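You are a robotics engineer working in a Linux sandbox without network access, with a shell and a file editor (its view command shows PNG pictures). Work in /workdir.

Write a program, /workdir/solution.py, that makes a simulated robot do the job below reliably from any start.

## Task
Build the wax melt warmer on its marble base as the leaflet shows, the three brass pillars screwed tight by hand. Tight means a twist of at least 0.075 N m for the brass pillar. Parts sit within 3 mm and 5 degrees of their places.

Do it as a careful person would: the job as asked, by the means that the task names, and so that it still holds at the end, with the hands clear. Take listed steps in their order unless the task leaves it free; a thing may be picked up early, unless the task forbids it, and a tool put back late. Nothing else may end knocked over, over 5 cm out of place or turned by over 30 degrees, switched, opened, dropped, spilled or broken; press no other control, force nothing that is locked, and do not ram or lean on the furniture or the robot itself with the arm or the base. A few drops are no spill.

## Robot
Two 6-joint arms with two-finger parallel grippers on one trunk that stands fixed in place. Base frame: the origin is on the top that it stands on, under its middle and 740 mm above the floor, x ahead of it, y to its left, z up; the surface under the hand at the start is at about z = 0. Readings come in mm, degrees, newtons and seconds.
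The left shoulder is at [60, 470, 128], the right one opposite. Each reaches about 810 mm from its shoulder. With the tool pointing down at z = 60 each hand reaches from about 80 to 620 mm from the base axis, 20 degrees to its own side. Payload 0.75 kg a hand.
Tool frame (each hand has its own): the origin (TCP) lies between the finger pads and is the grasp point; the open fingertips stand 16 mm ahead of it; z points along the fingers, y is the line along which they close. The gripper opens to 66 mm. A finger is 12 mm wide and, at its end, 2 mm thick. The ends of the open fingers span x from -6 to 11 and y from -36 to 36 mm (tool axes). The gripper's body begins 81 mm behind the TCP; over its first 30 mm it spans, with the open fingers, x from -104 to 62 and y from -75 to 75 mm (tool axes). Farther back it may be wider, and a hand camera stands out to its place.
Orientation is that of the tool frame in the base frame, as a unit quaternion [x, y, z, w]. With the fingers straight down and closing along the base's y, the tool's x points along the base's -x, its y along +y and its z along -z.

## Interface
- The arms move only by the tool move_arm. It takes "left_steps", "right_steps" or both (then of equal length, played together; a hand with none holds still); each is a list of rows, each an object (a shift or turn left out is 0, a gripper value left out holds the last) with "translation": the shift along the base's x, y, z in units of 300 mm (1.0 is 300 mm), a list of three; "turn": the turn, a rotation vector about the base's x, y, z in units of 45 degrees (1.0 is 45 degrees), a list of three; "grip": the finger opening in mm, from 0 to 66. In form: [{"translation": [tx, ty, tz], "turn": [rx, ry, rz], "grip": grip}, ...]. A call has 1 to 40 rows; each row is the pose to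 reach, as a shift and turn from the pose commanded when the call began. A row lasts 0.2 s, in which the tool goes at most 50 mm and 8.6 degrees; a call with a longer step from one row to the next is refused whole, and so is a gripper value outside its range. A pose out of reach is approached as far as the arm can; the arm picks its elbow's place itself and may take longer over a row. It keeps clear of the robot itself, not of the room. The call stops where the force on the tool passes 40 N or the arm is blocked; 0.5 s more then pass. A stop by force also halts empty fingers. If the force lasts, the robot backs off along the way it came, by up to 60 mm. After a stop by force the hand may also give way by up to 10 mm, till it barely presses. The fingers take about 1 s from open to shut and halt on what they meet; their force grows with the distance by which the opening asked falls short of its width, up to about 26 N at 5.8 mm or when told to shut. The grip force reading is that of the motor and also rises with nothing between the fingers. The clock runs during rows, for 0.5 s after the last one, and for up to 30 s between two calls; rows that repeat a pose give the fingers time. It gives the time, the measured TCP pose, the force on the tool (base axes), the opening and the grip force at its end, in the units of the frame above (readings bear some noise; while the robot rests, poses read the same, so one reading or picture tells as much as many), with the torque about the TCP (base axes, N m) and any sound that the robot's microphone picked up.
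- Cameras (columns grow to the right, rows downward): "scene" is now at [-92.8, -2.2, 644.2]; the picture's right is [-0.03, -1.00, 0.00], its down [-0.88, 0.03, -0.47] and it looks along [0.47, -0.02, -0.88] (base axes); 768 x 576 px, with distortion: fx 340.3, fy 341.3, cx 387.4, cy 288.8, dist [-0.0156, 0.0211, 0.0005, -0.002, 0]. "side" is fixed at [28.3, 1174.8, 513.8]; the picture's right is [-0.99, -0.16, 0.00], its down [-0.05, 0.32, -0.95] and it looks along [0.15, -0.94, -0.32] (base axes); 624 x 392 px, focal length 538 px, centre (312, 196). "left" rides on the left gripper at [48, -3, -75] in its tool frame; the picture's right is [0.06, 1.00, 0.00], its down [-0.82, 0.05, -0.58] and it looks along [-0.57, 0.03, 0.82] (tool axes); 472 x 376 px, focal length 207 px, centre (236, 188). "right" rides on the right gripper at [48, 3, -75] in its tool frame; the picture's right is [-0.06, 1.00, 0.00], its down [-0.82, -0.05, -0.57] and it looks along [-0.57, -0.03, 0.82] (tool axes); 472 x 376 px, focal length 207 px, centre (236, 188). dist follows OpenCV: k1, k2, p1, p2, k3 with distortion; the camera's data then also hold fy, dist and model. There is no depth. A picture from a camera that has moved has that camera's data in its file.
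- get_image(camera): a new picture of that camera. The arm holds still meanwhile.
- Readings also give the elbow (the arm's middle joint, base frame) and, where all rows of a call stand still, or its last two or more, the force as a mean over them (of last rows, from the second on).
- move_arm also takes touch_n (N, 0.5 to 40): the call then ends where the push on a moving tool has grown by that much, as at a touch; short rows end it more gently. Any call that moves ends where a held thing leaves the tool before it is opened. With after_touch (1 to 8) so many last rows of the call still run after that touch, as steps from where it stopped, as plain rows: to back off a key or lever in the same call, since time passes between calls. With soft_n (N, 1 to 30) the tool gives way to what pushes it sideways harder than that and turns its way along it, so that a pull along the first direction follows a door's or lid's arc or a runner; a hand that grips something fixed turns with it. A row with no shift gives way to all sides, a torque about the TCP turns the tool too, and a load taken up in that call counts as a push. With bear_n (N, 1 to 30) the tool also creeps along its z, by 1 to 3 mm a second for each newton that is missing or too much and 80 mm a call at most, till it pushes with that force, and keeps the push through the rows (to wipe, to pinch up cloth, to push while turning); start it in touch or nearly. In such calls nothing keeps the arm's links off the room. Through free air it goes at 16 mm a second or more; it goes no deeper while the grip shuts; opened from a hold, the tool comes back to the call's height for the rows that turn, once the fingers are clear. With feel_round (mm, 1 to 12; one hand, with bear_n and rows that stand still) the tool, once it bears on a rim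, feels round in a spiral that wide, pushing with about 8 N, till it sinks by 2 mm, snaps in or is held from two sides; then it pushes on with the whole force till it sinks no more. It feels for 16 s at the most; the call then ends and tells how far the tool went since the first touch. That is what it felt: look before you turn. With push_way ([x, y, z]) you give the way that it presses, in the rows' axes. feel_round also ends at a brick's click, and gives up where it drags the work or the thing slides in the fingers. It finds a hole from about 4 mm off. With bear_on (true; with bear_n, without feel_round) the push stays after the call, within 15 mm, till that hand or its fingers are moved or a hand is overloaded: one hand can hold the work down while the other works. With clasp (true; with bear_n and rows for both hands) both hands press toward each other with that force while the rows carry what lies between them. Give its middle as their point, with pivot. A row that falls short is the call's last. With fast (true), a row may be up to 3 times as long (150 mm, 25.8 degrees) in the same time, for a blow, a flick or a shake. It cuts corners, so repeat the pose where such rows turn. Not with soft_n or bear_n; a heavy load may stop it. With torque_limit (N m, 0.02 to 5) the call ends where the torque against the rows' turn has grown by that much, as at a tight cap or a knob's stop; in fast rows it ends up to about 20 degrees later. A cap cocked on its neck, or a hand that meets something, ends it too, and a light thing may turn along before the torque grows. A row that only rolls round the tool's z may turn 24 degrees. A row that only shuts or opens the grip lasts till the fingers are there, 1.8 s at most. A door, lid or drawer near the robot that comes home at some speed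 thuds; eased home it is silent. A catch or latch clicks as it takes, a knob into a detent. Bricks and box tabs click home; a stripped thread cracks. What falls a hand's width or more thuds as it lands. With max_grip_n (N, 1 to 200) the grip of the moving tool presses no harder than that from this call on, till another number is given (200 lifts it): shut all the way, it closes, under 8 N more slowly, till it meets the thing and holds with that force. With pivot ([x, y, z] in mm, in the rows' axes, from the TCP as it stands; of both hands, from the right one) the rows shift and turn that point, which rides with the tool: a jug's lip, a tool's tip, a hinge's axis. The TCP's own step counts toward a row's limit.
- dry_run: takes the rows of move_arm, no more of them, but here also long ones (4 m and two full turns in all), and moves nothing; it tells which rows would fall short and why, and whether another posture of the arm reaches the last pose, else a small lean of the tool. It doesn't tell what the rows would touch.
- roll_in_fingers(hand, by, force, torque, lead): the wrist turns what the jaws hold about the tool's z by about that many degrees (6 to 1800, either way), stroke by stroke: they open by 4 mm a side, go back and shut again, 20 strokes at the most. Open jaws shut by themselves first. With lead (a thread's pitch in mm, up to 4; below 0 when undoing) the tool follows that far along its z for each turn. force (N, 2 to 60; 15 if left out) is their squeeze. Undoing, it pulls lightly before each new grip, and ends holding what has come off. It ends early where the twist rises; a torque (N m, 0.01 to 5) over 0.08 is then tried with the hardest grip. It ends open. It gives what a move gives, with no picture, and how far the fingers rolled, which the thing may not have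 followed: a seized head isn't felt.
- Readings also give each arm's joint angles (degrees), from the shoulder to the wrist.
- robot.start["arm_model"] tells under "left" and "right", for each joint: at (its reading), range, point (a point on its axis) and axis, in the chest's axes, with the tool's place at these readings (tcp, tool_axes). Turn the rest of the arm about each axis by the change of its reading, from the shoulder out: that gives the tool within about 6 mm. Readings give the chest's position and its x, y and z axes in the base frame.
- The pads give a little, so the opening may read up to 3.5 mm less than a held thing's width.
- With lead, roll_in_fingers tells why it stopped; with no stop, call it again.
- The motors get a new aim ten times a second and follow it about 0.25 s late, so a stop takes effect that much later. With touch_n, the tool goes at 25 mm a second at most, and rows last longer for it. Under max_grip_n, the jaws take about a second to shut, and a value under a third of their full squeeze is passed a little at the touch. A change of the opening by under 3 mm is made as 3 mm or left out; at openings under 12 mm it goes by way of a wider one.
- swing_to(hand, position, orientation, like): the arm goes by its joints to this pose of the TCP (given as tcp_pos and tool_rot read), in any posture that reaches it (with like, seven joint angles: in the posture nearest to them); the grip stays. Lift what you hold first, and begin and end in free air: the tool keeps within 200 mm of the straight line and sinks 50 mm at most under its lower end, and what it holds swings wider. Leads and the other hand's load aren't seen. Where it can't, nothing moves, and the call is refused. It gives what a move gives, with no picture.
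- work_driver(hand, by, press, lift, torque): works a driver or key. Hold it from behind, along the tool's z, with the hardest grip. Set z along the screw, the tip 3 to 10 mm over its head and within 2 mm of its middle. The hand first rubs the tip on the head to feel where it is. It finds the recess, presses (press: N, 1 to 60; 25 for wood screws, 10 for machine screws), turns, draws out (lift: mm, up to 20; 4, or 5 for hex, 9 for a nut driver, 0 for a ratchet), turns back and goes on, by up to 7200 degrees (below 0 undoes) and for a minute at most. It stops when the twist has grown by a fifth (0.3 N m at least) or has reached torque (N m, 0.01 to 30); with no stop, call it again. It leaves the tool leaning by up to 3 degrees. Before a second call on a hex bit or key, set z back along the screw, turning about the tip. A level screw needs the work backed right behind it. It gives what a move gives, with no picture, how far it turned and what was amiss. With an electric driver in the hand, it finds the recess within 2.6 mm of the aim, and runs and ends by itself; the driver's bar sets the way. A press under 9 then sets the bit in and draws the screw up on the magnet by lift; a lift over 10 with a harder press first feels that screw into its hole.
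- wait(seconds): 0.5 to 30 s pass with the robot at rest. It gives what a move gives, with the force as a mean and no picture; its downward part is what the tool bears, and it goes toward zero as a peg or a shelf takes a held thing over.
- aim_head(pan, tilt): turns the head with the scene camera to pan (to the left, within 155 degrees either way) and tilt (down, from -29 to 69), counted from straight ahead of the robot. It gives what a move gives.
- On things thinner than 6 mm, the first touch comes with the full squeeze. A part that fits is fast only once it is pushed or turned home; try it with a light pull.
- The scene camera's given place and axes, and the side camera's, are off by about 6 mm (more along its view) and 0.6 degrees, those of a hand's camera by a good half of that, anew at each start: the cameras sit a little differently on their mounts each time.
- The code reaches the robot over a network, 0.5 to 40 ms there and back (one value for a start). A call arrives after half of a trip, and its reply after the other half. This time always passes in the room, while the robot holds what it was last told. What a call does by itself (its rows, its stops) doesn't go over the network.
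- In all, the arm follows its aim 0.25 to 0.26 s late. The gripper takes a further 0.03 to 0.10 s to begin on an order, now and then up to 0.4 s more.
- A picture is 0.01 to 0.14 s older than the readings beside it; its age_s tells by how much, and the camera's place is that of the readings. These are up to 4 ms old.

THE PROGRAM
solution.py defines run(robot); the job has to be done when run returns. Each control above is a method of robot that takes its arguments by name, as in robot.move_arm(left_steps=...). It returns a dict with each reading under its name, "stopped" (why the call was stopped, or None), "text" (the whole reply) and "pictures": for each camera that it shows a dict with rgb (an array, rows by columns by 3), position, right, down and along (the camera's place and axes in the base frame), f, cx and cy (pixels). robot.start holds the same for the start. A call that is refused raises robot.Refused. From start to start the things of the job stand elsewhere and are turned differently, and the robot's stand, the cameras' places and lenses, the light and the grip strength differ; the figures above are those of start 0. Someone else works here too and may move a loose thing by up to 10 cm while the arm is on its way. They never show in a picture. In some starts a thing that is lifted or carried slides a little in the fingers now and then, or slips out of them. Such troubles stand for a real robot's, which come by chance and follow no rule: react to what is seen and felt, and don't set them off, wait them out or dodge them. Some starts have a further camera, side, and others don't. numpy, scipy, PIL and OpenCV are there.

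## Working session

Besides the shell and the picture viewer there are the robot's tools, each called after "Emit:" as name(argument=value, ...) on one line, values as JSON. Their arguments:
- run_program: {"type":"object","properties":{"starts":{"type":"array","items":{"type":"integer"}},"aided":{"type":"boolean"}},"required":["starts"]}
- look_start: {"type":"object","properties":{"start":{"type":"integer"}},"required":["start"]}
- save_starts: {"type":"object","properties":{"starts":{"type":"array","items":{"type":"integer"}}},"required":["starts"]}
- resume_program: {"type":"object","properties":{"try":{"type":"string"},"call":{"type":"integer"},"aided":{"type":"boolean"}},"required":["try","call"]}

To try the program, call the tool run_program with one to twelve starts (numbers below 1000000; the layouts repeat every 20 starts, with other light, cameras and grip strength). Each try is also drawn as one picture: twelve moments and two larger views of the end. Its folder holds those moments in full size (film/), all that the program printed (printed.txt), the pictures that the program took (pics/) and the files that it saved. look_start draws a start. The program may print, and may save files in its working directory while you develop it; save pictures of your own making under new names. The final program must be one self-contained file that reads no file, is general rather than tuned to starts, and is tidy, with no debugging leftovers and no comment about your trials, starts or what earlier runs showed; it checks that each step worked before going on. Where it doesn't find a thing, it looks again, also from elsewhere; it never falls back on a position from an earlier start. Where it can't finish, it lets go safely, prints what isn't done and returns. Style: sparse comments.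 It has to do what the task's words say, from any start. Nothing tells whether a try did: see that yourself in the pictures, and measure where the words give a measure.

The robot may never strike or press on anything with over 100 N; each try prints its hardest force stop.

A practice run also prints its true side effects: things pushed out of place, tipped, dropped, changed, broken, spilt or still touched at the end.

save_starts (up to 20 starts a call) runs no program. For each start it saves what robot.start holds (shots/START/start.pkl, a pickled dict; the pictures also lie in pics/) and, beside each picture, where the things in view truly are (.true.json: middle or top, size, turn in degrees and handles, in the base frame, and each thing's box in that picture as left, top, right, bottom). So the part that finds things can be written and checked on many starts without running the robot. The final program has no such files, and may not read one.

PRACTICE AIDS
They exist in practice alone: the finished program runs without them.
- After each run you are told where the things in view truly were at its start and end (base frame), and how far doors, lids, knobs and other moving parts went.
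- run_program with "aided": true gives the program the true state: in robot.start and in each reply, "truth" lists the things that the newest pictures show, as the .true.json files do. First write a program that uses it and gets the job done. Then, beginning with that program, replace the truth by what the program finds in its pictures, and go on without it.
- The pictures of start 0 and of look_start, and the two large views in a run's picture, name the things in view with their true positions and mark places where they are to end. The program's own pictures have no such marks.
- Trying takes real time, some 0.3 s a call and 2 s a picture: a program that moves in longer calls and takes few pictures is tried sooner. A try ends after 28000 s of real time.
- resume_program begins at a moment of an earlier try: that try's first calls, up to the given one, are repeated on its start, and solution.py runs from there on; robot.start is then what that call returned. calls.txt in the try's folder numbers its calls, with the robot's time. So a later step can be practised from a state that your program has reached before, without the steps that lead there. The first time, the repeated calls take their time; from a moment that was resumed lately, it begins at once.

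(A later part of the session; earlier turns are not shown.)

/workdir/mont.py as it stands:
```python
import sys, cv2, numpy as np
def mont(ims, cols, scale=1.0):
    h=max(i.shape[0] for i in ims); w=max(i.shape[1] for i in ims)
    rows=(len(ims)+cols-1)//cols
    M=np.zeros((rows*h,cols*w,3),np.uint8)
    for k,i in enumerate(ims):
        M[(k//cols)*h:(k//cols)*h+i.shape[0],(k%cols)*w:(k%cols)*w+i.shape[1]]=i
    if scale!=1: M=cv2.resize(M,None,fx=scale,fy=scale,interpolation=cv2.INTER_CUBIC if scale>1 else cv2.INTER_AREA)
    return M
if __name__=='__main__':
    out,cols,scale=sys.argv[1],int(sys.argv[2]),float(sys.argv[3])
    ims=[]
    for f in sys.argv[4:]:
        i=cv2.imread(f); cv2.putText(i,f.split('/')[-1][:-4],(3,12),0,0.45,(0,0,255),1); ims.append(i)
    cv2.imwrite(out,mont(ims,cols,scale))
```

Emit:
run_program(starts=[0], aided=true)

```text
start 0: the program ran to its end; ended at 44 s after 38 calls; force stops 0; side effects: none; picture: runs/002_start0/film.png
truly, at the start (base frame, mm): marble warmer base middle [308.0, -23.0, 15.0], turned -100.0 degrees; teal tealight holder middle [176.0, 288.0, 13.0], turned 151.0 degrees; red night light middle [179.0, -16.0, 11.0], turned -87.0 degrees; amber pane middle [302.0, 141.0, 48.0], turned -72.0 degrees; amber pane middle [350.0, 157.0, 48.0], turned -72.0 degrees; amber pane middle [397.0, 173.0, 48.0], turned -72.0 degrees; black top plate middle [121.0, -243.0, 9.0], turned -70.0 degrees; white melt dish middle [482.0, -301.0, 11.0], turned -11.0 degrees; purple wax melt middle [301.0, 278.0, 10.0], turned 155.0 degrees; brass pillar middle [286.0, -165.0, 59.0], turned -84.0 degrees; brass pillar middle [336.0, -159.0, 59.0], turned -84.0 degrees; brass pillar middle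 [386.0, -154.0, 59.0], turned -84.0 degrees; pane stand middle [350.0, 157.0, 12.0], turned -72.0 degrees; warmer leaflet middle [578.0, 63.0, 133.0], turned -94.0 degrees; pillar block middle [336.0, -159.0, 11.0], turned -84.0 degrees; medium mould tube middle [323.0, -430.0, 40.0], turned -90.0 degrees
truly, at the end (base frame, mm): marble warmer base middle [307.0, -22.0, 15.0], turned -100.0 degrees; teal tealight holder middle [176.0, 288.0, 13.0], turned 151.0 degrees; red night light middle [179.0, -16.0, 11.0], turned -87.0 degrees; amber pane middle [302.0, 141.0, 48.0], turned -72.0 degrees; amber pane middle [350.0, 157.0, 48.0], turned -72.0 degrees; amber pane middle [397.0, 173.0, 48.0], turned -72.0 degrees; black top plate middle [121.0, -243.0, 9.0], turned -70.0 degrees; white melt dish middle [482.0, -301.0, 11.0], turned -11.0 degrees; purple wax melt middle [301.0, 278.0, 10.0], turned 155.0 degrees; brass pillar middle [286.0, -165.0, 59.0], turned -84.0 degrees; brass pillar middle [336.0, -159.0, 59.0], turned -84.0 degrees; brass pillar middle [386.0, -154.0, 59.0], turned -84.0 degrees; wide mould tube middle [228.0, -430.0, 31.0], turned -90.0 degrees; medium mould tube middle [323.0, -430.0, 40.0], turned -90.0 degrees; yellow mould foot middle [228.0, -520.0, 10.0], turned -90.0 degrees; slim mould tube middle [418.0, -430.0, 50.0], turned -90.0 degrees
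'left_mean force', 'left_wrist_torque', 'left_opening', 'left_gripper_force', 'left_joint angles', 'left_elbow', 'right_tcp_pos', 'right_tool_rot', 'right_ft_force', 'right_mean force', 'right_wrist_torque', 'right_opening', 'right_gripper_force', 'right_joint angles', 'right_elbow', "right joints allow a turn about the tool's z of", 'chest position', 'chest axes', 'head pan, tilt', 'truth', 'pictures'])
left cmd [500. 170. 235.] err [  0.8  -1.5 -15. ] [ 0.5  1.6 -0.4] [6.0, -3.5, 0.4] None []
left cmd [440. 170. 150.] err [  1.1   0.5 -10.1] [ 0.6  1.1 -0.2] [6.5, -4.7, -0.1] None []
left cmd [500.  63. 235.] err [ -9.4  18.  -10.3] [-0.5 -0.1 -0.2] [-6.2, 7.5, -3.1] None []
left cmd [440.  63. 150.] err [ -8.8  17.9 -28.5] [ 1.2  1.2 -0.1] [6.0, -7.1, 0.4] None []
left cmd [500. -40. 235.] err [-38.3  69.4 -50.6] [-0.3 -0.2 -0.1] [-4.1, 5.1, -2.9] None []
left cmd [440. -40. 150.] err [-39.5  72.1 -70.7] [ 1.4  0.9 -0.2] [5.8, -9.4, 1.1] None []
taken
dict_keys(['stopped', 'text', 'taken', 'truth', 'pictures'])
left cmd [350.   0. 220.] err [-37.4  64.9 -64.6] [1.  0.5 0.1] [4.8, -6.9, 0.5] None []
left cmd [330. -23. 120.] err [-37.2  67.9 -44.3] [-0.6 -0.3 -0.2] [0.3, -0.3, 2.5] None []
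left cmd [320. -23.  70.] err [-31.3  66.2 -24.4] [-2.6 -1.5 -0.2] [0.5, 5.5, 28.4] None []
left cmd [330.   0. 200.] err [-40.4  68.4 -67.2] [ 1.6  0.9 -0.2] [-0.3, 0.5, -3.2] None []
left cmd [280. 157. 130.] err [-41.1  67.4 -50.7] [ 0.5  0.5 -0.3] [3.6, -5.4, -0.2] None []
left cmd [250. 288. 150.] err [-38.6  66.6 -47.9] [-0.5  0.  -0.3] [4.1, -3.7, -0.4] None []
left cmd [176. 288.  60.] err [-0.3 68.   0.1] [-0.3  0.2 -0.2] [3.8, -2.5, 0.8] None []
left cmd [200. 350. 250.] err [-0.6 66.9  0.4] [-0.7  0.   0. ] [-1.1, -0.3, -3.8] None []
right cmd [ 280. -165.  160.] err [-2.5 -4.   2.5] [-0.1  0.3 -0.1] [-3.2, -4.9, -2.3] None []
right cmd [ 130. -243.  100.] err [-0.6 -1.6  2. ] [-0.6 -0.1 -0.1] [2.4, 4.6, 0.9] None []
right cmd [ 130. -243.   50.] err [-1.1 -2.   7.9] [ 0.8 -0.5 -0.1] [0.8, 0.6, 3.5] None []
right cmd [ 250. -300.  220.] err [-3.  -2.8  0.3] [0. 0. 0.] [-2.6, -1.0, -4.3] None []
right cmd [ 482. -301.  180.] err [-2.3  0.9  1.3] [0.3 0.  0. ] [-7.6, -2.9, -2.1] None []
right cmd [ 482. -301.   60.] err [-0.6 -0.7  6.8] [ 0.5 -0.3  0. ] [1.7, 1.1, 2.6] None []
right cmd [ 482. -301.  180.] err [ -1.2  -1.6 -17.1] [-0.5  2.1  0. ] [-0.4, 0.0, -3.9] None []
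right cmd [ 200. -350.  250.] err [2.1 0.1 3.9] [ 0.5 -0.1  0. ] [4.5, 2.2, 2.2] None []
```

```bash
cd /workdir; ls runs/002_start0 runs/002_start0/pics; head -40 runs/002_start0/printed.txt | cut -c1-400; cat runs/002_start0/calls.txt | cut -c1-200 | head -20
```

```text
runs/002_start0:
calls.txt
film
film.png
pics
printed.txt
solution.py

runs/002_start0/pics:
000_left.json
000_left.png
000_right.json
000_right.png
000_scene.json
000_scene.png
000_side.json
000_side.png
003_left.json
003_left.png
006_left.json
006_left.png
008_left.json
008_left.png
010_left.json
010_left.png
012_left.json
012_left.png
015_left.json
015_left.png
018_left.json
018_left.png
020_left.json
020_left.png
024_left.json
024_left.png
028_left.json
028_left.png
031_right.json
031_right.png
034_right.json
034_right.png
036_right.json
036_right.png
041_right.json
041_right.png
045_scene.json
045_scene.png
right cmd [ 250. -350.  250.] err [ 0.1 -0.4  3.7] [ 0.   0.6 -0.2] [3.7, 3.0, 2.3] None []
time: 2.4
left_tcp_pos: [347.7, 70.6, 216.0]
left_tool_rot: [0.0, 1.0, 0.006, -0.003]
left_ft_force: [1.2, 0.0, 0.1]
left_mean force: [0.29, -0.29, 0.79]
left_wrist_torque: [-0.03, 0.05, 0.01]
left_opening: 66.0
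left_gripper_force: 0.1
left_joint angles: [54.3, 29.7, 0.0, 49.5, -0.1, 101.6, 54.2]
left_elbow: [177.1, 306.8, 359.0]
right_tcp_pos: [250.1, -350.4, 253.7]
right_tool_rot: [0.002, 1.0, 0.0, -0.005]
right_ft_force: [3.7, 3.0, 2.3]
right_mean force: [3.26, 2.3, 2.98]
right_wrist_torque: [-0.15, 0.08, -0.04]
right_opening: 66.0
right_gripper_force: 0.1
right_joint angles: [31.9, -24.9, 0.0, 109.5, 0.3, 96.0, 32.0]
right_elbow: [-1.1, -508.1, 424.9]
right joints allow a turn about the tool's z of: [140.0, -200.0]
chest position: [0.3, 0.0, 128.2]
chest axes: [[1.0, 0.0, 0.0], [0.0, 1.0, 0.0], [0.0, 0.0, 1.0]]
head pan, tilt: [-1.9, 61.9]
dict_keys(['stopped', 'text', 'time', 'left_tcp_pos', 'left_tool_rot', 'left_ft_force', 'left_mean force', 'left_wrist_torque', 'left_opening', 'left_gripper_force', 'left_joint angles', 'left_elbow', 'right_tcp_pos', 'right_tool_rot', 'right_ft_force', 'right_mean force', 'right_wrist_torque', 'right_opening', 'right_gripper_force', 'right_joint angles', 'right_elbow', "right joints allow a turn 
left cmd [500. 170. 235.] err [  0.8  -1.5 -15. ] [ 0.5  1.6 -0.4] [6.0, -3.5, 0.4] None []
left cmd [440. 170. 150.] err [  1.1   0.5 -10.1] [ 0.6  1.1 -0.2] [6.5, -4.7, -0.1] None []
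left cmd [500.  63. 235.] err [ -9.4  18.  -10.3] [-0.5 -0.1 -0.2] [-6.2, 7.5, -3.1] None []
left cmd [440.  63. 150.] err [ -8.8  17.9 -28.5] [ 1.2  1.2 -0.1] [6.0, -7.1, 0.4] None []
left cmd [500. -40. 235.] err [-38.3  69.4 -50.6] [-0.3 -0.2 -0.1] [-4.1, 5.1, -2.9] None []
left cmd [440. -40. 150.] err [-39.5  72.1 -70.7] [ 1.4  0.9 -0.2] [5.8, -9.4, 1.1] None []
taken
dict_keys(['stopped', 'text', 'taken', 'truth', 'pictures'])
left cmd [350.   0. 220.] err [-37.4  64.9 -64.6] [1.  0.5 0.1] [4.8, -6.9, 0.5] None []
left cmd [330. -23. 120.] err [-37.2  67.9 -44.3] [-0.6 -0.3 -0.2] [0.3, -0.3, 2.5] None []
left cmd [320. -23.  70.] err [-31.3  66.2 -24.4] [-2.6 -1.5 -0.2] [0.5, 5.5, 28.4] None []
left cmd [330.   0. 200.] err [-40.4  68.4 -67.2] [ 1.6  0.9 -0.2] [-0.3, 0.5, -3.2] None []
left cmd [280. 157. 130.] err [-41.1  67.4 -50.7] [ 0.5  0.5 -0.3] [3.6, -5.4, -0.2] None []
left cmd [250. 288. 150.] err [-38.6  66.6 -47.9] [-0.5  0.  -0.3] [4.1, -3.7, -0.4] None []
left cmd [176. 288.  60.] err [-0.3 68.   0.1] [-0.3  0.2 -0.2] [3.8, -2.5, 0.8] None []
1 2.4 s move_arm
2 4.7 s move_arm
3 4.7 s get_image
4 6.4 s move_arm
5 6.4 s get_image
6 8.0 s move_arm
7 8.0 s get_image
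8 9.7 s move_arm
9 9.7 s get_image
10 11.0 s move_arm
11 11.0 s get_image
12 12.8 s move_arm
13 12.8 s get_image
14 14.8 s move_arm
15 16.5 s move_arm
16 16.5 s get_image
17 17.8 s move_arm
18 17.8 s get_image
19 19.7 s move_arm
20 21.8 s move_arm
```

View /workdir/runs/002_start0/film.png

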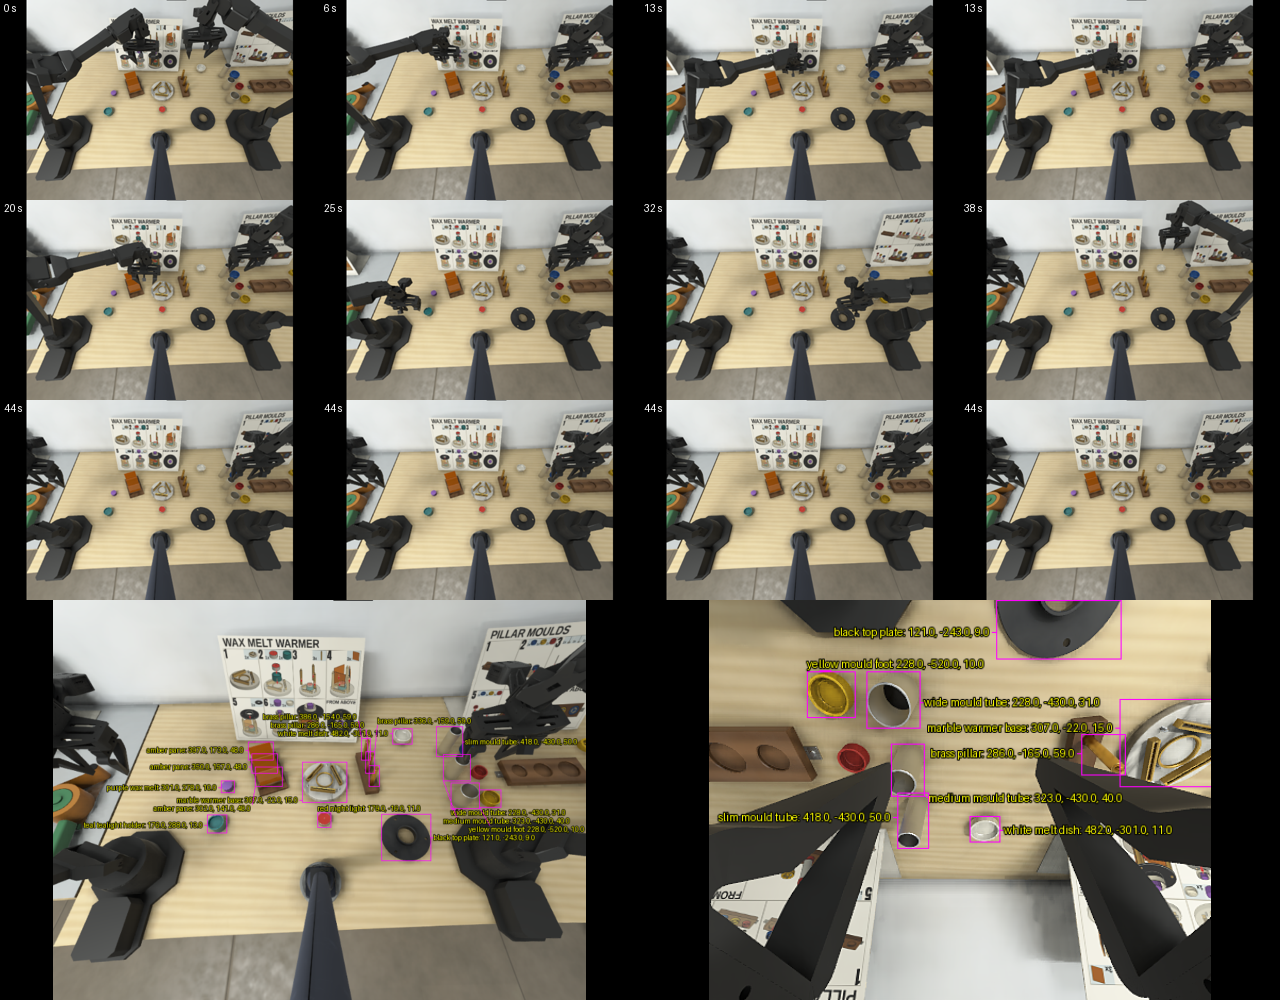

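```bash
cd /workdir; python3 -c "
from mont import *
P='runs/002_start0/pics/'
ims=[cv2.imread(P+f'{n}_left.png')[::-1,::-1] for n in ['003','008','006','010']]
cv2.imwrite('v/a.png',mont(ims,2,2))
ims=[cv2.imread(P+f'{n}.png')[::-1,::-1] for n in ['018_left','020_left','024_left','028_left','031_right','034_right','036_right','041_right']]
cv2.imwrite('v/b.png',mont(ims[:4],2,2))
cv2.imwrite('v/c.png',mont(ims[4:],2,2))
"
```

```text
(no output)
```

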